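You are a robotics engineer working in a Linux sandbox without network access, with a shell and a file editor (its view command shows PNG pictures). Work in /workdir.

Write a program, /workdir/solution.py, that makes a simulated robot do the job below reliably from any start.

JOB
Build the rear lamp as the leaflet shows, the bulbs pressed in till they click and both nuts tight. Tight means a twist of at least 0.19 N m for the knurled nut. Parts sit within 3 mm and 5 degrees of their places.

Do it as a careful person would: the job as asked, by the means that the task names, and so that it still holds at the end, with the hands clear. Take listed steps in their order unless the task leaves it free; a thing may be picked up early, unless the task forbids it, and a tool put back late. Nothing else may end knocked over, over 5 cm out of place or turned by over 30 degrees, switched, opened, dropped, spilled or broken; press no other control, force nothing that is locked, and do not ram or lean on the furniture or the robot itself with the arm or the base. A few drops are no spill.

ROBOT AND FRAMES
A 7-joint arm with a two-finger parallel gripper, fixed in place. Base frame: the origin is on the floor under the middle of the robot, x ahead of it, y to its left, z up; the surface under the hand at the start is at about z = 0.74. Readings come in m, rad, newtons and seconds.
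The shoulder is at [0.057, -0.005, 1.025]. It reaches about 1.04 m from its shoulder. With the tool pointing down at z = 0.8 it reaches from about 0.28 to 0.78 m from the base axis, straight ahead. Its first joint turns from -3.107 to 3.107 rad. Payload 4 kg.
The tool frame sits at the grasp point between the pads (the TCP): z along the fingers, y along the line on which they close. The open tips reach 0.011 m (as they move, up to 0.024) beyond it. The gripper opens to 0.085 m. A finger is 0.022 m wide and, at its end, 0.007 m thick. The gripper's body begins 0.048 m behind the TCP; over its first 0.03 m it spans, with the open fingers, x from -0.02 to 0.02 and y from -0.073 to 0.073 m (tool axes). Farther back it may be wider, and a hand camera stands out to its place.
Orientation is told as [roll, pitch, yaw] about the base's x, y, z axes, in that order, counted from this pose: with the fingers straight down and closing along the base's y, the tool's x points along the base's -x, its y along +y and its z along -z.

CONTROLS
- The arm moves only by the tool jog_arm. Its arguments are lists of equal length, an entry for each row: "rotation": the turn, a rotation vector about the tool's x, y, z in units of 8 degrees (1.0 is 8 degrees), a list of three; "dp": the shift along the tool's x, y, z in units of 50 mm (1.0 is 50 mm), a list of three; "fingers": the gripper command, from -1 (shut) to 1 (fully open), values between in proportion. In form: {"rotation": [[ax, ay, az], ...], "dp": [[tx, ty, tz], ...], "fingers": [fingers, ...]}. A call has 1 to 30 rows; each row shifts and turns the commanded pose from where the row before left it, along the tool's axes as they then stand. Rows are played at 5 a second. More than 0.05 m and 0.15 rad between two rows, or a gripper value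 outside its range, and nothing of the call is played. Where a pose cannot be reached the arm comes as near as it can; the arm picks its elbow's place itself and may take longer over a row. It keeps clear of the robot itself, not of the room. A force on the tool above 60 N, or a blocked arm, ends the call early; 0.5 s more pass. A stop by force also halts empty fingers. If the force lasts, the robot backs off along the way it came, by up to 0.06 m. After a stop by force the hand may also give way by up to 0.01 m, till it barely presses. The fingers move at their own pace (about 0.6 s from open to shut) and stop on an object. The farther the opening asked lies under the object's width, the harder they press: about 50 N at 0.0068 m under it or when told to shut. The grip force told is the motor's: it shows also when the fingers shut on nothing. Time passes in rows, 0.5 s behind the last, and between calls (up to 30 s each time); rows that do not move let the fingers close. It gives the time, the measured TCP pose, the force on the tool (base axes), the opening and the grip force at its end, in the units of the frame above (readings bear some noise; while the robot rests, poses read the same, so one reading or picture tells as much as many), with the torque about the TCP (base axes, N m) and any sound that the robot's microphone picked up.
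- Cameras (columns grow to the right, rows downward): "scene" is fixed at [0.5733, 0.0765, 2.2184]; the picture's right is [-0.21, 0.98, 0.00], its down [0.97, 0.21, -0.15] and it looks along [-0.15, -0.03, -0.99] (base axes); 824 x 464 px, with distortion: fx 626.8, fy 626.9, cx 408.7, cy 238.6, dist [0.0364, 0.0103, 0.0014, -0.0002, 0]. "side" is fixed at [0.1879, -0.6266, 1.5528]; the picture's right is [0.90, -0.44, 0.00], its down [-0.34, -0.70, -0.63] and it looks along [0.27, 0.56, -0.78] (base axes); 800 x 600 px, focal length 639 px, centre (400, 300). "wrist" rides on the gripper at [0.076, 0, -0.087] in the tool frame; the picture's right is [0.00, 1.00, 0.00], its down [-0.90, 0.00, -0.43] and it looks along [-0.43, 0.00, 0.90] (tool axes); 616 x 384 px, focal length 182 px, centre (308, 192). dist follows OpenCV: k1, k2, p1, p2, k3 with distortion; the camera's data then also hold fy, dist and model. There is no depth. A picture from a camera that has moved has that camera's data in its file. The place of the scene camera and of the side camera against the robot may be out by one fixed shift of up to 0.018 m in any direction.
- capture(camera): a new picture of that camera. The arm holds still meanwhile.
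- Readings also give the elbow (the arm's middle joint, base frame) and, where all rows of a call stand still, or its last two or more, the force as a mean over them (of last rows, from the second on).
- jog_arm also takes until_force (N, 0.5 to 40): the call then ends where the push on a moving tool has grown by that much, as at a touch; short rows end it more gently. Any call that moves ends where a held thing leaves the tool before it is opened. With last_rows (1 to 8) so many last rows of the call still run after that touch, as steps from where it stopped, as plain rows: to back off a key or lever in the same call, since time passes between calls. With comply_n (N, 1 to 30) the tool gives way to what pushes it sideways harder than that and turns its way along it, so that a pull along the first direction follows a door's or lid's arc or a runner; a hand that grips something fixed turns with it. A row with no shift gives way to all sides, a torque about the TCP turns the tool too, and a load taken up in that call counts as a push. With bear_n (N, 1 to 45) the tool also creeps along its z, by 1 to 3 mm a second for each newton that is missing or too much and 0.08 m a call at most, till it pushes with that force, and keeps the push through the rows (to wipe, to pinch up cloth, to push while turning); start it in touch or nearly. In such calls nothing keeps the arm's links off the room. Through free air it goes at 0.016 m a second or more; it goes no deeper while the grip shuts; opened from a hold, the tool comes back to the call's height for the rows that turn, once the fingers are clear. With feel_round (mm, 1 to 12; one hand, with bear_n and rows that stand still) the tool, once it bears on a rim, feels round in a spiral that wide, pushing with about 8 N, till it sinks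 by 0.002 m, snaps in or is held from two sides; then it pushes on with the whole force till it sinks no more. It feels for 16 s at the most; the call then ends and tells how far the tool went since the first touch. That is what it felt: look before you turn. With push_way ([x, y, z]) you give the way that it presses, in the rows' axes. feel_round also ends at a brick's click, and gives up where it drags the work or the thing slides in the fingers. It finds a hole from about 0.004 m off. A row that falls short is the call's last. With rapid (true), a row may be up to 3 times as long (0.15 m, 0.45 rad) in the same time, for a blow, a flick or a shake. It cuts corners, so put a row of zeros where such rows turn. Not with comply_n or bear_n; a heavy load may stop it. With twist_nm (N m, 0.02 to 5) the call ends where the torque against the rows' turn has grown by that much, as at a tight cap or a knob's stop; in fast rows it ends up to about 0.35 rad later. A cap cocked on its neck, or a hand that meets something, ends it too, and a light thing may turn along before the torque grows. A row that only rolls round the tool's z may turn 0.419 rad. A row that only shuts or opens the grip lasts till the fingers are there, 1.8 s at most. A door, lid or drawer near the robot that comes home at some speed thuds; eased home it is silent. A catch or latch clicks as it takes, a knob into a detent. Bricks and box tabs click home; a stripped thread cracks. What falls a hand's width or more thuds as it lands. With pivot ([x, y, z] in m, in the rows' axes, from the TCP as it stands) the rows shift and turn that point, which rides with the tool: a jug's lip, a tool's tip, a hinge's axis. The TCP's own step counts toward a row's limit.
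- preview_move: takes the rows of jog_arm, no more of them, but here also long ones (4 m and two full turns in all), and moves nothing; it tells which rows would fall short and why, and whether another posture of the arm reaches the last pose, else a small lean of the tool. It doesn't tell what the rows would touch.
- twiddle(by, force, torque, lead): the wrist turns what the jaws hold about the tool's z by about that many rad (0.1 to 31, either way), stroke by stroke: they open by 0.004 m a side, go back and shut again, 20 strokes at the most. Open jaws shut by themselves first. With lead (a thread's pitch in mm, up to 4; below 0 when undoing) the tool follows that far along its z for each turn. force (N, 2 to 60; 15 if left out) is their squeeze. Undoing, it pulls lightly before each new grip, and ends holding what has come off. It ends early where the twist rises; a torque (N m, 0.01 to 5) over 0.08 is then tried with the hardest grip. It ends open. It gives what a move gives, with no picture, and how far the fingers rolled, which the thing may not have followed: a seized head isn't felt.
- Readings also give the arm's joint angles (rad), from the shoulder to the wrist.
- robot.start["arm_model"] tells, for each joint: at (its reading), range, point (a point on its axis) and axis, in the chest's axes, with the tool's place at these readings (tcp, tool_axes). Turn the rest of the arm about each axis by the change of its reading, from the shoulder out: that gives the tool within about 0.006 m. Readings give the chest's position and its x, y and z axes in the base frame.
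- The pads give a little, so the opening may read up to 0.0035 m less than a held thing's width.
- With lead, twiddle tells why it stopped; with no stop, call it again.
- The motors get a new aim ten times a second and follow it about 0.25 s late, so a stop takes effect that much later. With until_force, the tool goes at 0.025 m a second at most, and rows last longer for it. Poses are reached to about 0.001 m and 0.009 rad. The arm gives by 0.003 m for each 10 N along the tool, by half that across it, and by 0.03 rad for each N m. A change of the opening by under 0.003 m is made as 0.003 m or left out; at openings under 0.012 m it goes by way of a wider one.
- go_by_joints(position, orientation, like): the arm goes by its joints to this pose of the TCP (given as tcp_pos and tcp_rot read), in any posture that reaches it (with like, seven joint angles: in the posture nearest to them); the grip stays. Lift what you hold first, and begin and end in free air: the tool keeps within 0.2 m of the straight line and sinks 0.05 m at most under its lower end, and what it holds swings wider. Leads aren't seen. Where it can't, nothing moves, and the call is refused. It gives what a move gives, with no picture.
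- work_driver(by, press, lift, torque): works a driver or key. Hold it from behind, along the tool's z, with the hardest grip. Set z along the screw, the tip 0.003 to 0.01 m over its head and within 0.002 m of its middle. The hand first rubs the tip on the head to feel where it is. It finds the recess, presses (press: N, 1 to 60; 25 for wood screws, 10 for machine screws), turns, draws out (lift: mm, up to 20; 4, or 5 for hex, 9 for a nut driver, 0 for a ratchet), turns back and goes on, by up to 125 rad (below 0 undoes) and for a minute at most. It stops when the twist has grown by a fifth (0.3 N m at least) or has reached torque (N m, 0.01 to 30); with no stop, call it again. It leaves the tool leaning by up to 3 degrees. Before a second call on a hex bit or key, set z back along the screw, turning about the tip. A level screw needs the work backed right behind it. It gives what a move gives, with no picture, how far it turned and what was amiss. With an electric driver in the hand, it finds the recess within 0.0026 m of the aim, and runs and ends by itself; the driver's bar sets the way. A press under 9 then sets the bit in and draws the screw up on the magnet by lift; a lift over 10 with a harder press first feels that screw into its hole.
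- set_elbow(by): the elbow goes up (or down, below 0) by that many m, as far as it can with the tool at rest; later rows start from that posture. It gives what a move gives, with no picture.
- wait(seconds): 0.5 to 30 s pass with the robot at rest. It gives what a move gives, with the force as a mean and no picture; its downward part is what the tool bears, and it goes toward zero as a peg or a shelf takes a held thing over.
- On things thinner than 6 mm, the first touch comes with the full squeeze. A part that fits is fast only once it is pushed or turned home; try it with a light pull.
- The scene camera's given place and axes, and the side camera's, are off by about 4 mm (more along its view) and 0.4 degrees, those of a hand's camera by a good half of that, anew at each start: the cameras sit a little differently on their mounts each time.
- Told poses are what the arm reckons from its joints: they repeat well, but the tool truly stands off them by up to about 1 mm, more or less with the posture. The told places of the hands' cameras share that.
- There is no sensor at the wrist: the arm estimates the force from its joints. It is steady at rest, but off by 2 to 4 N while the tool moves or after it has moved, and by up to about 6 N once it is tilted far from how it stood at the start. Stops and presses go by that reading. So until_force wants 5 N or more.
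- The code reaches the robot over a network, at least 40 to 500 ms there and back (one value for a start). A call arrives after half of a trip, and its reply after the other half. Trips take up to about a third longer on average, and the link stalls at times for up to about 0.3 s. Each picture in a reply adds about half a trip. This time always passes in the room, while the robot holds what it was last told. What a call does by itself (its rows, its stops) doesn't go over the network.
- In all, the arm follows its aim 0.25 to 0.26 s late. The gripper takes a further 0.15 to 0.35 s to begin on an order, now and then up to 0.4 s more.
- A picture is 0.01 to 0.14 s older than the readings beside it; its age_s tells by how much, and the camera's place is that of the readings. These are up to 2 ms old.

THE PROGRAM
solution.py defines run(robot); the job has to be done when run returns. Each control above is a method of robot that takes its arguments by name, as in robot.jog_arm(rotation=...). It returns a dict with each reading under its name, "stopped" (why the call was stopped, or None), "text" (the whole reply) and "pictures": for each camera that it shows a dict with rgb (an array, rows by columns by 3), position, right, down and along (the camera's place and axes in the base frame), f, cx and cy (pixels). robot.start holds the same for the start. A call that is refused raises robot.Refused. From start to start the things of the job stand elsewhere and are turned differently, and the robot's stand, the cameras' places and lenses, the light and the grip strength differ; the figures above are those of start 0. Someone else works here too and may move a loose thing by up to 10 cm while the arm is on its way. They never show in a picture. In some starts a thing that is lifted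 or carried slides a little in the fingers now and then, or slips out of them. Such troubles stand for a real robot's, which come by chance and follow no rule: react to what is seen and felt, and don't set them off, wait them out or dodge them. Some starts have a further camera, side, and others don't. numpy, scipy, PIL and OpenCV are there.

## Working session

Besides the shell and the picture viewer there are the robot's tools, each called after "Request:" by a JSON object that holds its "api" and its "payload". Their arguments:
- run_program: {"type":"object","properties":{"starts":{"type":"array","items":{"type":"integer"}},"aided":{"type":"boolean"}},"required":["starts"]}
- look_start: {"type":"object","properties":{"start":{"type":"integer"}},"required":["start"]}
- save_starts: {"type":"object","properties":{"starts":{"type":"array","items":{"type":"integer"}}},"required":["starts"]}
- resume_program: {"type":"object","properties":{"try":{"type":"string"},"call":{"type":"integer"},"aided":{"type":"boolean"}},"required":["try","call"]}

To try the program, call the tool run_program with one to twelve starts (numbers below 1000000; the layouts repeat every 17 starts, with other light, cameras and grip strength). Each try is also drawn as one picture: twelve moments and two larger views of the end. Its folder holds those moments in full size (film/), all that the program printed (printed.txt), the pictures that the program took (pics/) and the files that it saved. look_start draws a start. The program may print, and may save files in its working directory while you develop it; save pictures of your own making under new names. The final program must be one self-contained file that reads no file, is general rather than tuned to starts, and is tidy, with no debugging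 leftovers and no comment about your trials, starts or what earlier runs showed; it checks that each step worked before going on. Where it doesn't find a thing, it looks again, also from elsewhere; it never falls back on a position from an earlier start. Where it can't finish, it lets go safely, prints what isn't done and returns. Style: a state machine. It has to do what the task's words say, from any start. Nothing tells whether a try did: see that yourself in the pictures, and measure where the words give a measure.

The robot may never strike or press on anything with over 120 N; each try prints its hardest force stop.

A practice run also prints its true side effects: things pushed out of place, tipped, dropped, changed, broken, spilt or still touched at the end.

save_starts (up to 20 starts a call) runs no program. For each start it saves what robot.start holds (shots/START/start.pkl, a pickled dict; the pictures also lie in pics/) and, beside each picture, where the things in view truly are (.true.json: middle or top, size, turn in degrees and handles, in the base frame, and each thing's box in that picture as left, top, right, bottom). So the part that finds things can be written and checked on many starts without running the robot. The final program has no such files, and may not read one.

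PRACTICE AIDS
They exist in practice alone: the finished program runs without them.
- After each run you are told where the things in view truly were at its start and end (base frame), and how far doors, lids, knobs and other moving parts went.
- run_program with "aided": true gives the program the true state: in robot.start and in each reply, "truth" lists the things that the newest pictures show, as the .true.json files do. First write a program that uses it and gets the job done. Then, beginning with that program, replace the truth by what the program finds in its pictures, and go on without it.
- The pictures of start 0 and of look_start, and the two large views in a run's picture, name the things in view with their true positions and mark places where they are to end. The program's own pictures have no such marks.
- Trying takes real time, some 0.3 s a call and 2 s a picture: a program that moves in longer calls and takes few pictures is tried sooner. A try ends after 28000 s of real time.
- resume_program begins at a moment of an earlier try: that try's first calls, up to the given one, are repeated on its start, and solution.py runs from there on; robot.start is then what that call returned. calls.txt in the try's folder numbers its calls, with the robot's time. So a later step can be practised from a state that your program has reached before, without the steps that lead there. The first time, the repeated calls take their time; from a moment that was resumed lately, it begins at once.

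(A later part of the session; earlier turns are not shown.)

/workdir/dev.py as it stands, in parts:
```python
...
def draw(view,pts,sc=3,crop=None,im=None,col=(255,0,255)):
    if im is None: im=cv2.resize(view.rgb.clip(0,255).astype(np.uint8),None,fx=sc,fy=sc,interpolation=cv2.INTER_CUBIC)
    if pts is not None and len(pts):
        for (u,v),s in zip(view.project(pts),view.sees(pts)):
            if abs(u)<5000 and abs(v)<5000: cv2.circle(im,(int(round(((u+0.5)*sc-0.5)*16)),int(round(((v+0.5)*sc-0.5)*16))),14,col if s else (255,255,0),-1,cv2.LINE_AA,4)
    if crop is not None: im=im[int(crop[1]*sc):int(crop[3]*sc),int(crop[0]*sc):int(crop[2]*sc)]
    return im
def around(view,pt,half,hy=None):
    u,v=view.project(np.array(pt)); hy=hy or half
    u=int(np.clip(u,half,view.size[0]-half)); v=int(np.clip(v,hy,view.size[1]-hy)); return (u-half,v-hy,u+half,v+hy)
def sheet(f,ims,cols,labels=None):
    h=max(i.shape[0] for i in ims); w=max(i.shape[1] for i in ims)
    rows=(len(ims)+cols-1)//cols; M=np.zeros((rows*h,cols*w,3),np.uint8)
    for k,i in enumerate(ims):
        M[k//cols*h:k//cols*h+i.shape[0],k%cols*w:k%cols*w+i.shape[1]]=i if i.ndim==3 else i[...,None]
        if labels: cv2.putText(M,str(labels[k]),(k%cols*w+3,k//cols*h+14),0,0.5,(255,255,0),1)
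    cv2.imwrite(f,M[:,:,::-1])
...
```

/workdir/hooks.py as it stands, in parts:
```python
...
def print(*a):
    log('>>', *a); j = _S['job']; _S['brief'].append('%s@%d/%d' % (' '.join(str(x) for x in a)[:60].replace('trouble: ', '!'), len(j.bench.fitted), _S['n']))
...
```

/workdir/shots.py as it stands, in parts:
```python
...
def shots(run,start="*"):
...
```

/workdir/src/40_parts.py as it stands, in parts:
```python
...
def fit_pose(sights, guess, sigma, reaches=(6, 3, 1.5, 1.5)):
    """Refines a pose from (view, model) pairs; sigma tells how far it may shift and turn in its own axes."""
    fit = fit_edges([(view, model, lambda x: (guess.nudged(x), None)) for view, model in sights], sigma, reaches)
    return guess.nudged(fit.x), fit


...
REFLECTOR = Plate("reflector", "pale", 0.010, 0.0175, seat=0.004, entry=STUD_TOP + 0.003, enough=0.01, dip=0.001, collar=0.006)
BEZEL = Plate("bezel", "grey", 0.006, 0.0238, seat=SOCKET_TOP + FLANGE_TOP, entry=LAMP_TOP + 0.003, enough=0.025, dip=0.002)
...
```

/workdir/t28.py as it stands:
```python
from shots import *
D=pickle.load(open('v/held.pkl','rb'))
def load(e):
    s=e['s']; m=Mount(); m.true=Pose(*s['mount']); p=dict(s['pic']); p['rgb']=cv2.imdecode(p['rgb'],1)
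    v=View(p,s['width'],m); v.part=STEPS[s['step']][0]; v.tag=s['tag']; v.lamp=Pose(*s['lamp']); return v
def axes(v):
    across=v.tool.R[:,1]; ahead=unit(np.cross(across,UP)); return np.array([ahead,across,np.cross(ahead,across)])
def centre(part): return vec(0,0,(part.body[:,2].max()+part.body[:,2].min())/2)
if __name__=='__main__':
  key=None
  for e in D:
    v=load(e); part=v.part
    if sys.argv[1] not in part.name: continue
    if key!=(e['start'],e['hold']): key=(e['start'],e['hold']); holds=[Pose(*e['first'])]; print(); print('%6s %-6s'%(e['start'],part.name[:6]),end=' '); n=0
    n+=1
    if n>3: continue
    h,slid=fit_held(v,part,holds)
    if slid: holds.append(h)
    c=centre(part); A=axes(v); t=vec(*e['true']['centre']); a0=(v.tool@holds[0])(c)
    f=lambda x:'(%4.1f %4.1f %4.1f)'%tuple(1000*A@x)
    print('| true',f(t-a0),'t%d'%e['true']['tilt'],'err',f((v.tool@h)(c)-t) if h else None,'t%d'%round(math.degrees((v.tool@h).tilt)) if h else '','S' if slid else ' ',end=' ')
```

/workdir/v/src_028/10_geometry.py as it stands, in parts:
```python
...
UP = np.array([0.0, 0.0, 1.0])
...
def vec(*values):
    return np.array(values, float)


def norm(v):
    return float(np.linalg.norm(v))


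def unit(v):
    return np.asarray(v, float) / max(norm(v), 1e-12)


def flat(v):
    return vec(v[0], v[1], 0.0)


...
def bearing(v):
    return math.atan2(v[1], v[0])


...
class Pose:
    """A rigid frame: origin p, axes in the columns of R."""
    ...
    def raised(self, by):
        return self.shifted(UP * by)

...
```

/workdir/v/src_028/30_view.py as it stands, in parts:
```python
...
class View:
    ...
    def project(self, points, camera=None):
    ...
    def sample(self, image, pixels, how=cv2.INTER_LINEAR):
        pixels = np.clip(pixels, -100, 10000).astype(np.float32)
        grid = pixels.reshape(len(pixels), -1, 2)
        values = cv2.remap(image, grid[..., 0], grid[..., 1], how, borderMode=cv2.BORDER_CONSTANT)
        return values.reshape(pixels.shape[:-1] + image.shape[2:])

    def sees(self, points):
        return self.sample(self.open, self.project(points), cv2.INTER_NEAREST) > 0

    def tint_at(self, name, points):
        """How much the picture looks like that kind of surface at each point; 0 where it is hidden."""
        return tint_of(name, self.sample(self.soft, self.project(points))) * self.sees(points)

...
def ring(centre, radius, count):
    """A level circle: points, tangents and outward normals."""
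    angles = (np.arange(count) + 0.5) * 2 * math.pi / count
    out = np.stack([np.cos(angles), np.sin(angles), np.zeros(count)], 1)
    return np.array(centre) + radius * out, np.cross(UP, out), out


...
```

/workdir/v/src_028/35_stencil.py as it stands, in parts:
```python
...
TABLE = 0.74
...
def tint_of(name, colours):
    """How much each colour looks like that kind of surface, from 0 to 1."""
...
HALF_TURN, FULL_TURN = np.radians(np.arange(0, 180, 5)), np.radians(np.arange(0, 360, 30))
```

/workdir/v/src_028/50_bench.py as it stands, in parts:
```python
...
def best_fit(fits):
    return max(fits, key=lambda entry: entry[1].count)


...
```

```bash
cd /workdir && cat > t38.py <<'E'
from shots import *
ims=[];lab=[]
for st,idx in ((72,(162-2,163-2,167,168,170,171)),(84,None),(71,None)):
    V=shots(29,st)
    if idx is None:
        idx=[i for i,v in enumerate(V) if v.s['cam']=='wrist' and v.step>=9 and v.truth and any('nut' in t['name'] and t['tilt']>30 and norm(vec(*t['centre'])-v.camera.p)<0.23 and v.sees(np.array([t['centre']]))[0] for t in v.truth)]
        print(st,idx); idx=idx[::max(1,len(idx)//6)][:6]
    for i in idx:
        v=V[i]; t=[t for t in v.truth if 'nut' in t['name'] and t['tilt']>30]
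        if not t: continue
        t=min(t,key=lambda t:norm(vec(*t['centre'])-v.camera.p)); print(st,i,v.tag,t)
        ims.append(draw(v,None,4,around(v,t['centre'],36))); lab.append(f'{st}.{i} t{t["tilt"]}')
sheet('v/a.png',ims,6,lab)
E
python3 t38.py | cut -c1-220; grep -h -A8 "^\[check\] step \(9\|10\)" runs/028*/log.txt | grep -A1 "seen.*end_step" | grep -o "125\.[0-9], [-0-9.]*, 3[0-9.]*\|12[34]\.[0-9], [-0-9.]*, 3[0-9.]*" | awk '{print $3}' | sort | tr '\n' ' '
```

```text
72 160 find wrist {'name': 'knurled nut', 'centre': [0.37, 0.307, 0.753], 'size': [0.026, 0.026, 0.017], 'yaw': -50.0, 'tilt': 90, 'foot_top_z': [0.737, 0.768]}
72 161 find wrist {'name': 'knurled nut', 'centre': [0.37, 0.307, 0.753], 'size': [0.026, 0.026, 0.017], 'yaw': -50.0, 'tilt': 90, 'foot_top_z': [0.737, 0.768]}
72 167 find wrist {'name': 'knurled nut', 'centre': [0.37, 0.307, 0.753], 'size': [0.026, 0.026, 0.017], 'yaw': -50.0, 'tilt': 90, 'foot_top_z': [0.737, 0.768]}
72 168 find wrist {'name': 'knurled nut', 'centre': [0.37, 0.307, 0.753], 'size': [0.026, 0.026, 0.017], 'yaw': -50.0, 'tilt': 90, 'foot_top_z': [0.737, 0.768]}
72 170 plan side {'name': 'knurled nut', 'centre': [0.37, 0.307, 0.753], 'size': [0.026, 0.026, 0.017], 'yaw': -50.0, 'tilt': 90, 'foot_top_z': [0.737, 0.768]}
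72 171 take wrist {'name': 'knurled nut', 'centre': [0.37, 0.307, 0.753], 'size': [0.026, 0.026, 0.017], 'yaw': -50.0, 'tilt': 90, 'foot_top_z': [0.737, 0.768]}
84 [133, 137, 138, 139, 142, 143, 144, 147, 148, 149, 152, 153, 154, 157, 158, 159, 160, 163, 164, 165, 166, 169, 170, 192, 193, 207, 235, 236, 248, 287, 288, 291, 292, 293, 294, 297, 298, 299, 300, 303, 304, 305, 306, 3
84 133 check wrist {'name': 'knurled nut', 'centre': [0.573, 0.127, 0.753], 'size': [0.026, 0.026, 0.017], 'yaw': 132.0, 'tilt': 90, 'foot_top_z': [0.736, 0.77]}
84 149 find wrist {'name': 'knurled nut', 'centre': [0.573, 0.127, 0.753], 'size': [0.026, 0.026, 0.017], 'yaw': 132.0, 'tilt': 90, 'foot_top_z': [0.736, 0.77]}
84 164 take wrist {'name': 'knurled nut', 'centre': [0.575, 0.126, 0.753], 'size': [0.026, 0.026, 0.017], 'yaw': 135.0, 'tilt': 90, 'foot_top_z': [0.736, 0.77]}
84 236 find wrist {'name': 'knurled nut', 'centre': [0.53, 0.204, 0.753], 'size': [0.026, 0.026, 0.017], 'yaw': 30.0, 'tilt': 90, 'foot_top_z': [0.737, 0.768]}
84 298 take wrist {'name': 'knurled nut', 'centre': [0.531, 0.203, 0.753], 'size': [0.026, 0.026, 0.017], 'yaw': 26.0, 'tilt': 90, 'foot_top_z': [0.737, 0.768]}
84 311 find wrist {'name': 'knurled nut', 'centre': [0.531, 0.203, 0.753], 'size': [0.026, 0.026, 0.017], 'yaw': 26.0, 'tilt': 90, 'foot_top_z': [0.737, 0.768]}
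71 [146, 149, 160, 161, 162, 163, 164, 165, 166, 167, 168, 170, 171, 172, 173, 174, 175, 176, 177, 178, 179, 180, 181, 182, 183, 184, 185, 186, 187, 188, 191, 192]
71 146 check wrist {'name': 'knurled nut', 'centre': [0.493, 0.24, 0.753], 'size': [0.026, 0.026, 0.017], 'yaw': 56.0, 'tilt': 90, 'foot_top_z': [0.738, 0.768]}
71 163 take wrist {'name': 'knurled nut', 'centre': [0.493, 0.24, 0.753], 'size': [0.026, 0.026, 0.017], 'yaw': 56.0, 'tilt': 90, 'foot_top_z': [0.738, 0.768]}
71 168 find wrist {'name': 'knurled nut', 'centre': [0.481, 0.267, 0.753], 'size': [0.026, 0.026, 0.017], 'yaw': 132.0, 'tilt': 90, 'foot_top_z': [0.735, 0.771]}
71 174 bring wrist {'name': 'knurled nut', 'centre': [0.505, 0.325, 0.845], 'size': [0.026, 0.026, 0.017], 'yaw': -1.0, 'tilt': 90, 'foot_top_z': [0.827, 0.863]}
71 179 bring wrist {'name': 'knurled nut', 'centre': [0.503, 0.332, 0.846], 'size': [0.026, 0.026, 0.017], 'yaw': -151.0, 'tilt': 90, 'foot_top_z': [0.828, 0.865]}
71 184 find wrist {'name': 'knurled nut', 'centre': [0.484, 0.264, 0.753], 'size': [0.026, 0.026, 0.017], 'yaw': 133.0, 'tilt': 90, 'foot_top_z': [0.735, 0.771]}
32.0 32.0 32.0 32.0 32.0 32.0 32.1 32.1 32.1 32.1 32.1 32.1 32.1 32.1 32.1 32.1 32.1 32.2 32.2 32.2 32.2 32.2 32.2 32.2 32.3 32.3 32.3 32.3 32.3 32.3 32.3 
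```

View /workdir/v/a.png

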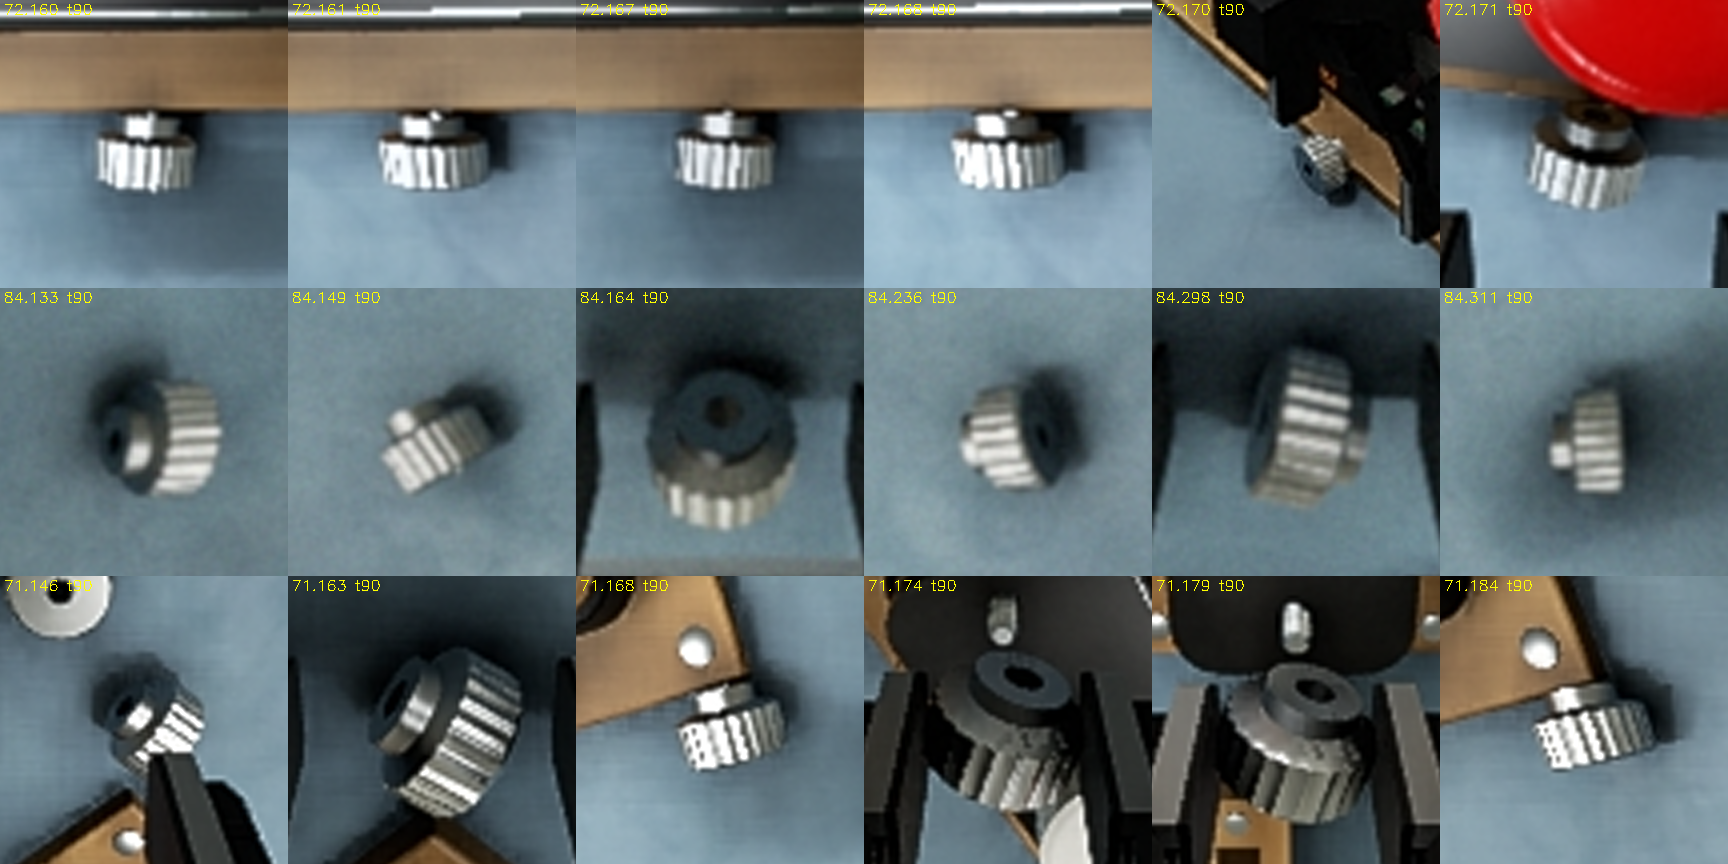

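```bash
cd /workdir && cat > t39.py <<'E'
from shots import *
# pairs of looks at a nut, with the truth
D=[]
for d in sorted(glob.glob('runs/029_*')):
    st=int(d.split('start')[1]); S=pickle.load(open(d+'/shots.pkl','rb')); n={}
    for i in range(len(S)-1):
        a,b=S[i],S[i+1]
        if a['tag']==b['tag']=='find wrist' and a['step']>=9 and a['truth'] and np.abs(vec(*a['pic']['along'])-b['pic']['along']).max()<0.02 and b['call']-a['call']<5 and 0.04<norm(vec(*a['pic']['position'])-b['pic']['position'])<0.11:
            c=vec(*a['pic']['position'])
            for t in a['truth']:
                key=(tuple(np.round(t['centre'],2)),t['tilt'])
                if 'nut' in t['name'] and t['centre'][2]<0.79 and norm(flat(vec(*t['centre'])-c))<0.1 and n.get(key,0)<2:
                    n[key]=n.get(key,0)+1; D.append(dict(start=st,i=i,a=a,b=b,true=t))
pickle.dump(D,open('v/nuts.pkl','wb')); print(len(D),sum(d['true']['tilt']>10 for d in D))
E
python3 t39.py
cat > t40.py <<'E'
from t28 import *
import time
def shell(profile,count=24):
    P=[];N=[]
    for (r0,z0),(r1,z1) in zip(profile,profile[1:]):
        L=math.hypot(r1-r0,z1-z0); k=math.ceil(L/0.003)
        for t in (np.arange(k)+0.5)/k:
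            r,z=r0+(r1-r0)*t,z0+(z1-z0)*t
            p,_,out=ring((0,0,z),r,count); P.append(p); N.append((out*(z1-z0)-UP*(r1-r0))/k*2*math.pi*r/count)
    return np.vstack(P),np.vstack(N)
PTS,NRM=shell([(0.003,0),(0.0075,0),(0.0075,0.0045),(0.013,0.007),(0.013,0.017),(0.003,0.017)]); PTS=PTS-UP*0.0085
AREA=np.linalg.norm(NRM,axis=1)
def gleam(views,X):
    """X: x,y,lift,tilt vector (2)"""
    R=Rotation.from_rotvec(np.c_[X[:,3:5],0*X[:,0]]).as_matrix()
    pts=PTS@R.transpose(0,2,1); nrm=NRM@R.transpose(0,2,1)
    p=np.c_[X[:,:2],TABLE+abs(X[:,2])-pts[...,2].min(1)]
    tot=0
    for v,img in views:
        s=unit(v.camera.p-p.mean(0)); f=nrm@s
        w=np.maximum(f,0)*(2*f*nrm[...,2]/AREA**2>s[2])
        tot=tot+(w*v.sample(img,v.project(pts+p[:,None]))).sum(1)
    return tot*1e6/len(views)-4000*abs(X[:,2]),p,R
def search(views,c):
    rng=np.random.default_rng(0); out=[]
    views=[(v,(2*tint_of('grey',v.soft)-1)*v.open) for v in views]
    for tilt in (0,0.9,1.57,math.pi):
        yaws=FULL_TURN if 0<tilt<3 else [0]
        X=np.array([(c[0],c[1],0,tilt*math.cos(a),tilt*math.sin(a)) for a in yaws])
        for sc in (1,0.7,0.5,0.35,0.25,0.15):
            X=np.vstack([X,X[rng.integers(len(X),size=240)]+sc*rng.normal(size=(240,5))*(0.005,0.005,0.004,0.2,0.2)])
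            X[:,3:5]*=(tilt/np.maximum(np.hypot(X[:,3],X[:,4]),1e-9))[:,None]
            s,p,R=gleam(views,X); k=np.argsort(-s)[:12]; X=X[k]
        out.append((s[k[0]],p[k[0]],R[k[0]],X[0,2]))
    return out
if __name__=='__main__':
  for e in pickle.load(open('v/nuts.pkl','rb')):
    V=[load(dict(s=e[k])) for k in 'ab']; t=e['true']; t0=time.time()
    out=search(V,vec(*t['centre'])+(0.003,-0.003,0)); b=max(out,key=lambda o:o[0])
    print(e['start'],e['i'],'tilt',t['tilt'],'yaw',t['yaw'],[round(o[0]) for o in out],'err',((b[1]-t['centre'])*1000).round(1),'axis',round(math.degrees(bearing(b[2][:,2]))),'%.1fs'%(time.time()-t0))
E
python3 t40.py
```

```text
57 11
69 156 tilt 0 yaw -33.0 [471, 226, 225, 437] err [1.2 0.5 0.5] axis 0 0.3s
69 164 tilt 0 yaw -32.0 [479, 252, 230, 463] err [ 1.2 -0.6  0.5] axis 0 0.3s
69 171 tilt 0 yaw -7.0 [477, 256, 230, 462] err [0.7 0.5 0.5] axis 180 0.3s
71 142 tilt 0 yaw 81.0 [473, 232, 231, 443] err [ 0.6 -0.9  0.7] axis 0 0.3s
71 142 tilt 0 yaw -32.0 [445, 382, 229, 416] err [ 0.3 -1.1  0.6] axis 0 0.3s
71 149 tilt 90 yaw 56.0 [227, 201, 221, 190] err [-2.4  1.3 -4.4] axis 0 0.3s
71 149 tilt 0 yaw -32.0 [476, 255, 229, 459] err [ 0.4 -0.1  0.6] axis 0 0.3s
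71 160 tilt 90 yaw 56.0 [191, 179, 216, 184] err [-0.6  0.9  0.1] axis -100 0.3s
71 168 tilt 90 yaw 132.0 [237, 185, 229, 239] err [-1.7  0.5 -4.5] axis -86 0.3s
71 183 tilt 90 yaw 133.0 [234, 172, 230, 231] err [ 0.  -1.5 -4.4] axis 0 0.3s
71 187 tilt 90 yaw 133.0 [235, 176, 230, 234] err [ 0.4 -1.1 -4.5] axis 0 0.3s
71 193 tilt 0 yaw 66.0 [470, 240, 237, 448] err [ 0.2 -1.2  0.5] axis 0 0.3s
72 129 tilt 0 yaw -165.0 [474, 251, 230, 461] err [0.6 0.6 0.5] axis 180 0.3s
72 138 tilt 0 yaw 144.0 [414, 378, 224, 388] err [-0.1 -0.4  0.5] axis 0 0.3s
72 138 tilt 90 yaw -50.0 [299, 192, 237, 310] err [-0.5  0.2 -4.5] axis -89 0.3s
72 140 tilt 0 yaw 144.0 [479, 258, 231, 475] err [ 0.1 -0.1  0.5] axis 0 0.3s
72 140 tilt 90 yaw -50.0 [226, 321, 223, 239] err [ 5.7  3.1 -2.4] axis -161 0.3s
73 115 tilt 0 yaw -33.0 [408, 188, 201, 401] err [ 0.6 -1.   0.6] axis 0 0.3s
73 122 tilt 0 yaw -23.0 [479, 269, 231, 474] err [-1.1 -0.7  0.5] axis 0 0.3s
73 130 tilt 0 yaw -27.0 [478, 262, 231, 472] err [-0.2 -0.6  0.5] axis 180 0.3s
73 137 tilt 0 yaw -63.0 [480, 273, 231, 476] err [ 0.2 -0.8  0.5] axis 0 0.3s
74 144 tilt 0 yaw 87.0 [471, 244, 231, 453] err [ 1.2 -1.3  0.6] axis 0 0.3s
74 151 tilt 0 yaw 84.0 [476, 245, 231, 454] err [ 1.1 -1.6  0.6] axis 0 0.3s
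74 160 tilt 0 yaw -96.0 [480, 266, 231, 469] err [ 0.6 -1.1  0.5] axis 0 0.3s
74 167 tilt 0 yaw -103.0 [480, 257, 231, 470] err [ 0.6 -1.3  0.5] axis 180 0.3s
74 174 tilt 0 yaw -77.0 [482, 262, 231, 472] err [ 0.8 -0.7  0.6] axis 0 0.3s
74 189 tilt 0 yaw 101.0 [479, 265, 231, 472] err [ 0.6 -1.3  0.5] axis 0 0.3s
74 204 tilt 0 yaw 105.0 [479, 272, 231, 473] err [-0.1 -1.7  0.5] axis 0 0.3s
74 219 tilt 0 yaw 105.0 [480, 262, 231, 472] err [ 0.7 -1.6  0.5] axis 0 0.3s
74 234 tilt 0 yaw 104.0 [480, 261, 231, 474] err [ 0.7 -1.4  0.5] axis 0 0.3s
74 249 tilt 0 yaw 105.0 [480, 271, 231, 478] err [ 0.8 -1.5  0.5] axis 0 0.3s
74 309 tilt 0 yaw 105.0 [480, 260, 231, 473] err [ 0.8 -1.4  0.5] axis 0 0.3s
74 324 tilt 0 yaw 105.0 [479, 268, 231, 474] err [ 1.  -2.1  0.6] axis 180 0.3s
76 135 tilt 0 yaw 31.0 [475, 241, 230, 459] err [0.1 0.5 0.5] axis 180 0.3s
76 143 tilt 0 yaw -87.0 [476, 245, 230, 461] err [0.8 0.3 0.5] axis 0 0.3s
76 150 tilt 0 yaw -35.0 [477, 253, 231, 466] err [0.5 0.2 0.6] axis 0 0.3s
77 163 tilt 0 yaw -42.0 [419, 382, 225, 407] err [ 0.3 -0.1  0.5] axis 0 0.3s
77 163 tilt 0 yaw 138.0 [472, 239, 230, 455] err [0.2 0.  0.5] axis 0 0.3s
77 165 tilt 0 yaw -42.0 [472, 237, 230, 450] err [0.9 0.2 0.5] axis 180 0.3s
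77 165 tilt 0 yaw 138.0 [481, 253, 237, 470] err [0.5 0.3 0.6] axis 0 0.3s
79 158 tilt 0 yaw 122.0 [479, 257, 231, 470] err [ 0.6 -1.   0.6] axis 180 0.3s
79 166 tilt 0 yaw 13.0 [467, 261, 233, 466] err [ 0.1 -0.4  0.7] axis 0 0.4s
80 291 tilt 0 yaw -77.0 [436, 433, 234, 427] err [ 1.5 -0.   0.5] axis 0 0.4s
80 299 tilt 0 yaw -162.0 [482, 272, 231, 479] err [0.  0.  0.5] axis 0 0.4s
80 305 tilt 0 yaw -162.0 [479, 273, 231, 475] err [0.2 0.5 0.5] axis 180 0.4s
82 147 tilt 0 yaw -5.0 [480, 264, 231, 473] err [ 1.8 -1.7  0.5] axis 0 0.4s
82 154 tilt 0 yaw 8.0 [479, 266, 230, 474] err [ 1.3 -2.1  0.5] axis 0 0.3s
82 166 tilt 0 yaw -61.0 [479, 257, 230, 465] err [ 0.5 -2.   0.5] axis 0 0.4s
83 147 tilt 0 yaw -98.0 [397, 186, 197, 387] err [ 0.3 -0.6  0.6] axis 0 0.4s
83 155 tilt 0 yaw -169.0 [478, 265, 230, 468] err [0.3 0.1 0.5] axis 0 0.4s
84 129 tilt 0 yaw -104.0 [477, 258, 231, 470] err [-1.4 -0.3  0.5] axis 0 0.4s
84 138 tilt 90 yaw 132.0 [171, 169, 225, 166] err [-1.4  0.7  0. ] axis -135 0.4s
84 143 tilt 90 yaw 132.0 [176, 171, 224, 170] err [-1.8  1.5  0.1] axis -145 0.4s
84 171 tilt 0 yaw -58.0 [475, 247, 231, 458] err [-1.5 -0.2  0.6] axis 0 0.4s
84 179 tilt 0 yaw 119.0 [479, 267, 240, 475] err [-1.4 -0.4  0.5] axis 0 0.3s
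84 192 tilt 90 yaw 30.0 [135, 153, 219, 165] err [-1.7 -0.5 -0. ] axis -58 0.3s
84 235 tilt 90 yaw 30.0 [127, 158, 218, 158] err [-0.8  0.  -0.1] axis -59 0.3s
```

```bash
cd /workdir && cat > t41.py <<'E'
from t28 import *
for run in (28,29):
  for d in sorted(glob.glob(f'runs/{run:03d}_*')):
    S=pickle.load(open(d+'/shots.pkl','rb')); out=[]
    for step in (7,8):
        E=[e for e in S if e['tag']=='check wrist' and e['step']==step]
        if not E: continue
        v=load(dict(s=E[-1])); place=v.lamp@Pose((0,0,BEZEL.seat)); row=[]
        for part in (BEZEL,REFLECTOR):
            place=v.lamp@Pose((0,0,part.seat))
            pose,fit=best_fit(fit_pose([(v,part.edges)],place.raised(by),(0.001,0.001,0.002,0.02,0.02,0.01),(4,3,1.5,1.5)) for by in (0.0,0.005,0.01))
            pose2,fit2=fit_pose([(v,part.edges)],place,(0.0007,0.0007,0.0005,0.005,0.003,0.005),(3,1.5,1.5))
            row.append('%.2f/%d %.2f'%(fit.share,fit.count,fit2.share))
        pts=(v.lamp@Pose((0,0,BEZEL.seat)))(BEZEL.skin); 
        out.append('%s bz %s rf %s dark %.2f'%('ABS' if step==7 else 'IN ',*row,v.tint_at('dark',pts).sum()/v.sees(pts).sum()))
    print(d[5:],' | '.join(out))
E
python3 t41.py
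```

```text
028_start51 ABS bz 0.62/80 0.45 rf 0.65/93 0.56 dark 0.55 | IN  bz 0.75/112 0.70 rf 0.66/102 0.41 dark 0.53
028_start52 ABS bz 0.63/82 0.52 rf 0.78/105 0.69 dark 0.24 | IN  bz 0.80/114 0.79 rf 0.68/102 0.32 dark 0.72
028_start53 ABS bz 0.72/104 0.61 rf 0.70/103 0.70 dark 0.46 | IN  bz 0.79/150 0.77 rf 0.67/130 0.31 dark 0.44
028_start54 ABS bz 0.86/100 0.61 rf 0.83/98 0.75 dark 0.27 | IN  bz 0.83/123 0.84 rf 0.69/105 0.43 dark 0.73
028_start58 ABS bz 0.75/108 0.60 rf 0.74/111 0.69 dark 0.30 | IN  bz 0.89/171 0.88 rf 0.72/139 0.53 dark 0.44
028_start59 ABS bz 0.58/73 0.59 rf 0.72/94 0.52 dark 0.49 | IN  bz 0.60/108 0.62 rf 0.60/108 0.25 dark 0.36
028_start60 ABS bz 0.76/109 0.52 rf 0.70/104 0.68 dark 0.32 | IN  bz 0.86/124 0.84 rf 0.69/102 0.39 dark 0.73
028_start61 ABS bz 0.66/84 0.47 rf 0.69/93 0.57 dark 0.41 | IN  bz 0.69/124 0.68 rf 0.59/108 0.24 dark 0.44
028_start62 ABS bz 0.78/107 0.45 rf 0.71/105 0.65 dark 0.50 | IN  bz 0.81/117 0.81 rf 0.67/99 0.46 dark 0.51
028_start64 ABS bz 0.51/59 0.41 rf 0.81/96 0.81 dark 0.24 | IN  bz 0.91/98 0.89 rf 0.90/92 0.58 dark 0.97
028_start66 ABS bz 0.70/96 0.83 rf 0.85/123 0.78 dark 0.46 | IN  bz 0.88/156 0.84 rf 0.71/129 0.45 dark 0.55
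028_start67 ABS bz 0.68/75 0.47 rf 0.76/87 0.66 dark 0.33 | IN  bz 0.90/135 0.89 rf 0.73/111 0.44 dark 0.64
029_start69 ABS bz 0.77/115 0.45 rf 0.69/106 0.64 dark 0.44 | IN  bz 0.85/129 0.84 rf 0.69/106 0.24 dark 0.61
029_start71 ABS bz 0.91/104 0.68 rf 0.82/98 0.78 dark 0.27 | IN  bz 0.91/135 0.90 rf 0.76/115 0.47 dark 0.73
029_start72 ABS bz 0.66/104 0.50 rf 0.71/122 0.70 dark 0.21 | IN  bz 0.86/124 0.84 rf 0.71/106 0.39 dark 0.73
029_start73 ABS bz 0.68/102 0.53 rf 0.74/116 0.72 dark 0.23 | IN  bz 0.81/142 0.77 rf 0.67/122 0.46 dark 0.44
029_start74 ABS bz 0.71/94 0.46 rf 0.74/100 0.61 dark 0.51 | IN  bz 0.78/113 0.76 rf 0.70/104 0.44 dark 0.48
029_start76 ABS bz 0.84/109 0.53 rf 0.80/109 0.71 dark 0.51 | IN  bz 0.77/141 0.71 rf 0.67/123 0.51 dark 0.39
029_start77 ABS bz 0.88/115 0.50 rf 0.83/115 0.77 dark 0.55 | IN  bz 0.86/121 0.87 rf 0.68/100 0.41 dark 0.72
029_start79 ABS bz 0.79/111 0.52 rf 0.76/109 0.72 dark 0.48 | IN  bz 0.88/125 0.87 rf 0.72/103 0.52 dark 0.50
029_start80 ABS bz 0.71/127 0.50 rf 0.70/131 0.66 dark 0.33 | IN  bz 0.71/103 0.70 rf 0.62/92 0.46 dark 0.72
029_start82 ABS bz 0.77/114 0.51 rf 0.71/108 0.68 dark 0.31 | IN  bz 0.63/64 0.51 rf 0.50/54 0.46 dark 0.37
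029_start83 ABS bz 0.78/108 0.74 rf 0.78/116 0.71 dark 0.48 | IN  bz 0.85/152 0.83 rf 0.68/126 0.52 dark 0.44
029_start84 ABS bz 0.83/93 0.55 rf 0.73/86 0.63 dark 0.25 | IN  bz 0.82/121 0.82 rf 0.69/104 0.38 dark 0.47
```

```bash
cd /workdir && ls && wc -l src/*.py && cat build.sh && cat src/00_head.py src/10_geometry.py src/20_arm.py
```

```text
__pycache__
build.sh
dev.py
drops.py
ed.py
exp
hooks.py
lg.sh
lib.py
mont.py
pics
resume.py
runs
shots
shots.py
solution.py
src
start0
stats.py
t1.py
t10.py
t11.py
t12.py
t13.py
t14.py
t15.py
t16.py
t17.py
t18.py
t19.py
t2.py
t20.py
t21.py
t22.py
t23.py
t24.py
t25.py
t26.py
t27.py
t28.py
t29.py
t3.py
t30.py
t31.py
t32.py
t33.py
t34.py
t35.py
t36.py
t37.py
t38.py
t39.py
t4.py
t40.py
t41.py
t5.py
t6.py
t7.py
t8.py
t9.py
v
   11 src/00_head.py
  101 src/10_geometry.py
  258 src/20_arm.py
  204 src/30_view.py
   96 src/35_stencil.py
  374 src/40_parts.py
  188 src/50_bench.py
  145 src/55_hand.py
  500 src/60_job.py
 1877 total
#!/bin/bash
# build.sh extra... : concatenates src/*.py and the extra files into solution.py
cd /workdir; cat src/*.py "$@" > solution.py; python3 -m py_compile solution.py
"""Builds the rear lamp: gasket, reflector, bulbs, lenses, bezel, nuts."""
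import copy
import functools
import itertools
import math
import re

import cv2
import numpy as np
from scipy.spatial.transform import Rotation

# ---------------------------------------------------------------- geometry

UP = np.array([0.0, 0.0, 1.0])
TOOL_DOWN = np.diag([-1.0, 1.0, -1.0])


def vec(*values):
    return np.array(values, float)


def norm(v):
    return float(np.linalg.norm(v))


def unit(v):
    return np.asarray(v, float) / max(norm(v), 1e-12)


def flat(v):
    return vec(v[0], v[1], 0.0)


def heading(angle):
    return vec(math.cos(angle), math.sin(angle), 0.0)


def bearing(v):
    return math.atan2(v[1], v[0])


def wrap(angle):
    return (angle + math.pi) % (2 * math.pi) - math.pi


def turn(rotvec):
    """Rotation matrix of a rotation vector."""
    return cv2.Rodrigues(np.asarray(rotvec, float).reshape(3, 1))[0]


def turn_of(matrix):
    """Rotation vector of a rotation matrix."""
    return Rotation.from_matrix(matrix).as_rotvec()


def swing(a, b):
    """The smallest rotation vector that takes direction a to direction b."""
    axis = np.cross(a, b)
    return unit(axis) * math.atan2(norm(axis), float(np.dot(a, b)))


def box_corners(xs, ys, zs):
    return np.array([(x, y, z) for x in xs for y in ys for z in zs], float)


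class Pose:
    """A rigid frame: origin p, axes in the columns of R."""

    def __init__(self, p=(0.0, 0.0, 0.0), R=None):
        self.p = np.array(p, float)
        self.R = np.eye(3) if R is None else np.array(R, float)

    def __matmul__(self, other):
        return Pose(self.p + self.R @ other.p, self.R @ other.R)

    def __call__(self, points):
        return np.asarray(points, float) @ self.R.T + self.p

    def inv(self):
        return Pose(-self.R.T @ self.p, self.R.T)

    def shifted(self, by):
        return Pose(self.p + by, self.R)

    def raised(self, by):
        return self.shifted(UP * by)

    def at_height(self, z):
        return self.raised(z - self.p[2])

    def nudged(self, x):
        """Shifted by x[:3] and turned by x[3:], both in its own axes."""
        return self @ Pose(x[:3], turn(x[3:6]))

    @property
    def yaw(self):
        return bearing(self.R[:, 0])

    @property
    def tilt(self):
        return math.acos(min(1.0, abs(self.R[2, 2])))


def upright(p, yaw=0.0):
    return Pose(p, turn(UP * yaw))


def tool_axes(yaw, pitch=0.0, roll=0.0):
    """Tool axes; a positive pitch points the fingers towards the heading yaw, with the camera below."""
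    return turn(UP * yaw) @ turn([roll, 0, 0]) @ turn([0, -pitch, 0]) @ TOOL_DOWN


# ---------------------------------------------------------------- the arm

OPEN = 0.085
ROW_SHIFT, ROW_TURN, MAX_ROWS = 0.05, math.radians(8), 30


def tip_reach(width):
    """How far the finger tips stand beyond the TCP at this opening."""
    return math.sqrt(0.0571 ** 2 - (width / 2 - 0.0049) ** 2) - 0.0327


class Trouble(Exception):
    """A step did not work; the state machine decides what to do about it."""


class Slip(Trouble):
    """The carried part has fallen."""


class Kinematics:
    """The arm's joints, from the model that the robot gives."""

    def __init__(self, start):
        model = start["arm_model"]
        chest = Pose(start["chest position"], np.array(start["chest axes"]).T)
        self.at = np.array(model["at"])
        self.low, self.high = np.array(model["range"]).T
        self.points = chest(model["point"])
        self.axes = np.array([unit(chest.R @ a) for a in model["axis"]])
        self.tool = chest @ Pose(model["tcp"], Rotation.from_matrix(np.array(model["tool_axes"]).T).as_matrix())
        self.shoulder = vec(*self.points[0, :2], self.points[1, 2])
        self.upper = norm(self.points[3] - self.points[1])
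        self.fore = norm(self.points[5] - self.points[3])
        self.hand = norm(self.tool.p - self.points[5])

    def forward(self, q):
        """The tool's pose, and each joint's point and axis."""
        R, p = np.eye(3), np.zeros(3)
        points, axes = np.empty((7, 3)), np.empty((7, 3))
        for i in range(7):
            points[i], axes[i] = R @ self.points[i] + p, R @ self.axes[i]
            R = R @ turn(self.axes[i] * (q[i] - self.at[i]))
            p = points[i] - R @ self.points[i]
        return Pose(p, R) @ self.tool, points, axes

    def slack(self, pose):
        """How much farther the wrist could stretch at this pose, in m."""
        return self.upper + self.fore - norm(pose.p - self.hand * pose.R[:, 2] - self.shoulder)

    def solve(self, pose, q, keep_elbow_up=False):
        """The joint angles next to q that reach the pose, limits aside; None if there are none."""
        q = np.array(q, float)
        for _ in range(40):
            now, points, axes = self.forward(q)
            error = np.r_[pose.p - now.p, 0.3 * turn_of(pose.R @ now.R.T)]
            if norm(error) < 3e-4:
                return q
            J = np.vstack([np.cross(axes, now.p - points).T, 0.3 * axes.T])
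            if keep_elbow_up:
                J[:, 2] = 0
            step = J.T @ np.linalg.solve(J @ J.T + 1e-4 * np.eye(6), error)
            q += step * min(1.0, 0.4 / max(np.abs(step).max(), 1e-9))
        return None

    def posture(self, pose):
        """The elbow-up joint angles for a pose; None if it is out of reach."""
        wrist = pose.p - self.hand * pose.R[:, 2] - self.shoulder
        a, b, c = self.upper, self.fore, norm(wrist)
        if not 0.25 < c < a + b - 0.002:
            return None
        lift = math.acos(wrist[2] / c) - math.acos((a * a + c * c - b * b) / (2 * a * c))
        bend = math.pi - math.acos((a * a + b * b - c * c) / (2 * a * b))
        q = vec(bearing(wrist), lift, 0, bend, 0, 0, 0)
        straight, _, axes = self.forward(q)
        ahead, side = straight.R[:, 2], axes[5]
        q[5] = norm(swing(ahead, pose.R[:, 2]))
        q[4] = swing(side, unit(np.cross(ahead, pose.R[:, 2]))) @ axes[4]
        bent, _, axes = self.forward(q)
        q[6] = turn_of(pose.R @ bent.R.T) @ axes[6]
        return self.solve(pose, q, keep_elbow_up=True)

    def margin(self, q):
        """The least distance of any joint from its ends, in rad."""
        return -1.0 if q is None else float(np.minimum(q - self.low, self.high - q).min())

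    def ease(self, pose):
        """Above 0 where the pose is well within reach and away from a straight wrist; 1 is ample."""
        q = self.posture(pose)
        if q is None:
            return -1.0
        return min(1.0, (self.slack(pose) - 0.008) / 0.04, (self.margin(q) - 0.15) / 0.35, (abs(q[5]) - 0.3) / 0.3)

    def follow(self, path, q):
        """The least joint margin along a path of poses."""
        least = math.inf
        for pose in path:
            q = self.solve(pose, q)
            if q is None:
                return -1.0
            least = min(least, self.margin(q))
        return least


def line(a, b, shift=0.04, extra_turns=0, least_rows=1):
    """Poses from a to b, a row apart; the lean and the turn about the vertical change evenly."""
    leans = [swing(-UP, pose.R[:, 2]) for pose in (a, b)]
    yaws = [bearing((turn(-lean) @ pose.R @ TOOL_DOWN)[:, 0]) for lean, pose in zip(leans, (a, b))]
    spin = wrap(yaws[1] - yaws[0]) + 2 * math.pi * extra_turns
    rows = max(least_rows, math.ceil(norm(b.p - a.p) / shift), math.ceil((abs(spin) + norm(leans[1] - leans[0])) / 0.12))
    return [Pose(a.p + (b.p - a.p) * t,
                 turn(leans[0] + (leans[1] - leans[0]) * t) @ turn(UP * (yaws[0] + spin * t)) @ TOOL_DOWN)
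            for t in np.arange(1, rows + 1) / rows]


def arc(a, b, centre, dip, extra_turns):
    """Poses from a to b that swing round a vertical axis, drawn in towards it by dip on the way."""
    start, end = flat(a.p - centre), flat(b.p - centre)
    sweep = wrap(bearing(end) - bearing(start))
    length = math.hypot(max(norm(start), norm(end)) * sweep, abs(norm(end) - norm(start)) + math.pi * dip)
    poses = line(a, b, 0.03, extra_turns, math.ceil(length / 0.035))
    for k, pose in enumerate(poses, 1):
        t = k / len(poses)
        radius = norm(start) + (norm(end) - norm(start)) * t
        radius = max(radius - dip * math.sin(math.pi * t), min(radius, 0.42))
        pose.p[:2] = (centre + radius * heading(bearing(start) + sweep * t))[:2]
    return poses


class Arm:
    """Moves the tool to poses in the base frame and keeps the last readings."""

    def __init__(self, robot):
        self.robot = robot
        self.kin = Kinematics(robot.start)
        self.opening = robot.start["width"]
        self.load_width = None
        self.heard = ""
        self.read(robot.start)
        self.aim = self.pose

    def read(self, reply):
        self.reply = reply
        self.pose = Pose(reply["tcp_pos"], Rotation.from_euler("xyz", reply["tcp_rot"]).as_matrix() @ TOOL_DOWN)
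        self.joints = np.array(reply["joint angles"])
        self.width = reply["width"]
        self.force = np.array(reply.get("mean force", reply["wrist_force"]))
        self.stopped = reply["stopped"] or ""
        self.heard += str(reply.get("heard") or "")

    def ask(self, name, **arguments):
        try:
            self.read(getattr(self.robot, name)(**arguments))
        except self.robot.Refused as refusal:
            raise Trouble(f"{name} was refused: {refusal}") from None

    def grips(self, width, wider=0.006):
        """Whether the fingers press on something of about that width; they get a second to do so."""
        def pressing():
            return -0.006 < self.width - width < wider and self.reply["gripper_force"] > 4

        if not pressing():
            stopped = self.stopped
            self.ask("wait", seconds=1.0)
            self.stopped = stopped
        return pressing()

    def call(self, name, **arguments):
        """Runs a control that leaves the aim where the tool ends, and watches the load."""
        self.ask(name, **arguments)
        self.aim = self.pose
        if self.load_width and not self.grips(self.load_width):
            self.load_width = None
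            raise Slip("the part left the fingers")

    def jog(self, rows, **options):
        """Plays poses as the rows of one call; returns the number of the row that the tool got to."""
        steps = [a.inv() @ b for a, b in zip([self.aim] + rows, rows)]
        self.call("jog_arm", rotation=[(turn_of(step.R) / ROW_TURN).tolist() for step in steps],
                  dp=[(step.p / ROW_SHIFT).tolist() for step in steps],
                  fingers=[float(np.clip(2 * self.opening / OPEN - 1, -1, 1))] * len(steps), **options)
        reached = int(np.argmin([self.miss(row) for row in rows])) if self.stopped else len(rows) - 1
        aim = Pose(self.pose.p, rows[reached].R) if self.stopped else rows[reached]
        if norm(turn_of(aim.R.T @ self.pose.R)) < 0.03 and norm(aim.p - self.pose.p) < (0.04 if self.force[2] > 15 else 0.025):
            self.aim = aim
        return reached

    def play(self, path, **options):
        """Plays a path, also on past a jolt of the load in the fingers; False if the robot stopped early."""
        jolts = 0
        while path:
            path = path[self.jog(path[:MAX_ROWS], **options) + 1:]
            if "left the tool" in self.stopped and jolts < 3:
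                jolts += 1
                path = line(self.aim, path[0]) + path[1:] if path else path
            elif self.stopped:
                return False
        return True

    def miss(self, goal, lever=0.1):
        """How far the tool is from a goal; turns count by their effect at the lever's length."""
        return norm(goal.p - self.pose.p) + lever * norm(turn_of(goal.R @ self.pose.R.T))

    def move(self, goal, shift=0.04, **options):
        """A straight move; False if it was stopped."""
        return self.play(line(self.aim, goal, shift), **options)

    def feel(self, height, shift, force=6.0):
        """Goes straight down to a height of the TCP; False if it touched something before."""
        return self.move(self.aim.at_height(height), shift, until_force=force)

    def settle(self, goal, lever=0.03, within=0.0006, tries=4):
        """Takes out what is left between the measured pose and a goal close by."""
        for _ in range(tries):
            if self.miss(goal, lever) < within:
                break
            shift, spin = goal.p - self.pose.p, turn_of(goal.R @ self.pose.R.T)
            path = line(self.aim, Pose(self.aim.p + 0.7 * shift, turn(0.7 * spin) @ self.aim.R))
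            self.play(path + path[-1:])
        self.aim = Pose(self.pose.p, self.aim.R)

    def press(self, most):
        """Pushes straight down, a little harder each time, till something clicks; steers out any sideways push."""
        start, unloaded = self.pose, self.force
        for _ in range(24):
            if self.heard or self.force[2] > most or self.pose.p[2] < start.p[2] - 0.008:
                break
            steer = flat(0.0002 * (self.force - unloaded) + 0.5 * (start.p - self.pose.p))
            if not self.move(self.aim.shifted(steer - 0.002 * UP), 0.0012):
                break
        self.move(start, 0.008)

    def grip(self, opening):
        if opening > self.width:
            self.load_width = None
        if opening != self.opening:
            self.opening = opening
            self.play([self.aim])

    def rest(self):
        self.play([self.aim] * 2)

    def repose(self, goal):
        """Goes by the joints to a pose high above the bench, with the elbow up."""
        posture = self.kin.posture(goal)
        if self.kin.margin(posture) <= 0:
            raise Trouble("a pose is out of reach")
        angles = Rotation.from_matrix(goal.R @ TOOL_DOWN).as_euler("xyz")
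        self.call("go_by_joints", position=goal.p.tolist(), orientation=angles.tolist(), like=posture.tolist())

    def hulls(self):
        """Convex pieces that together hold the whole arm."""
        _, joints, _ = self.kin.forward(self.joints)
        ball = np.array([unit(p) for p in box_corners((-1, 0, 1), (-1, 0, 1), (-1, 0, 1))])
        chain = [(self.kin.shoulder - UP * 0.3, 0.13), (self.kin.shoulder, 0.08), (joints[3], 0.08), (joints[5], 0.07),
                 (self.pose((0.02, 0, -0.15)), 0.085), (self.pose((0, 0, -0.03)), 0.08)]
        return [np.vstack([a + ra * ball, b + rb * ball]) for (a, ra), (b, rb) in zip(chain, chain[1:])]
```

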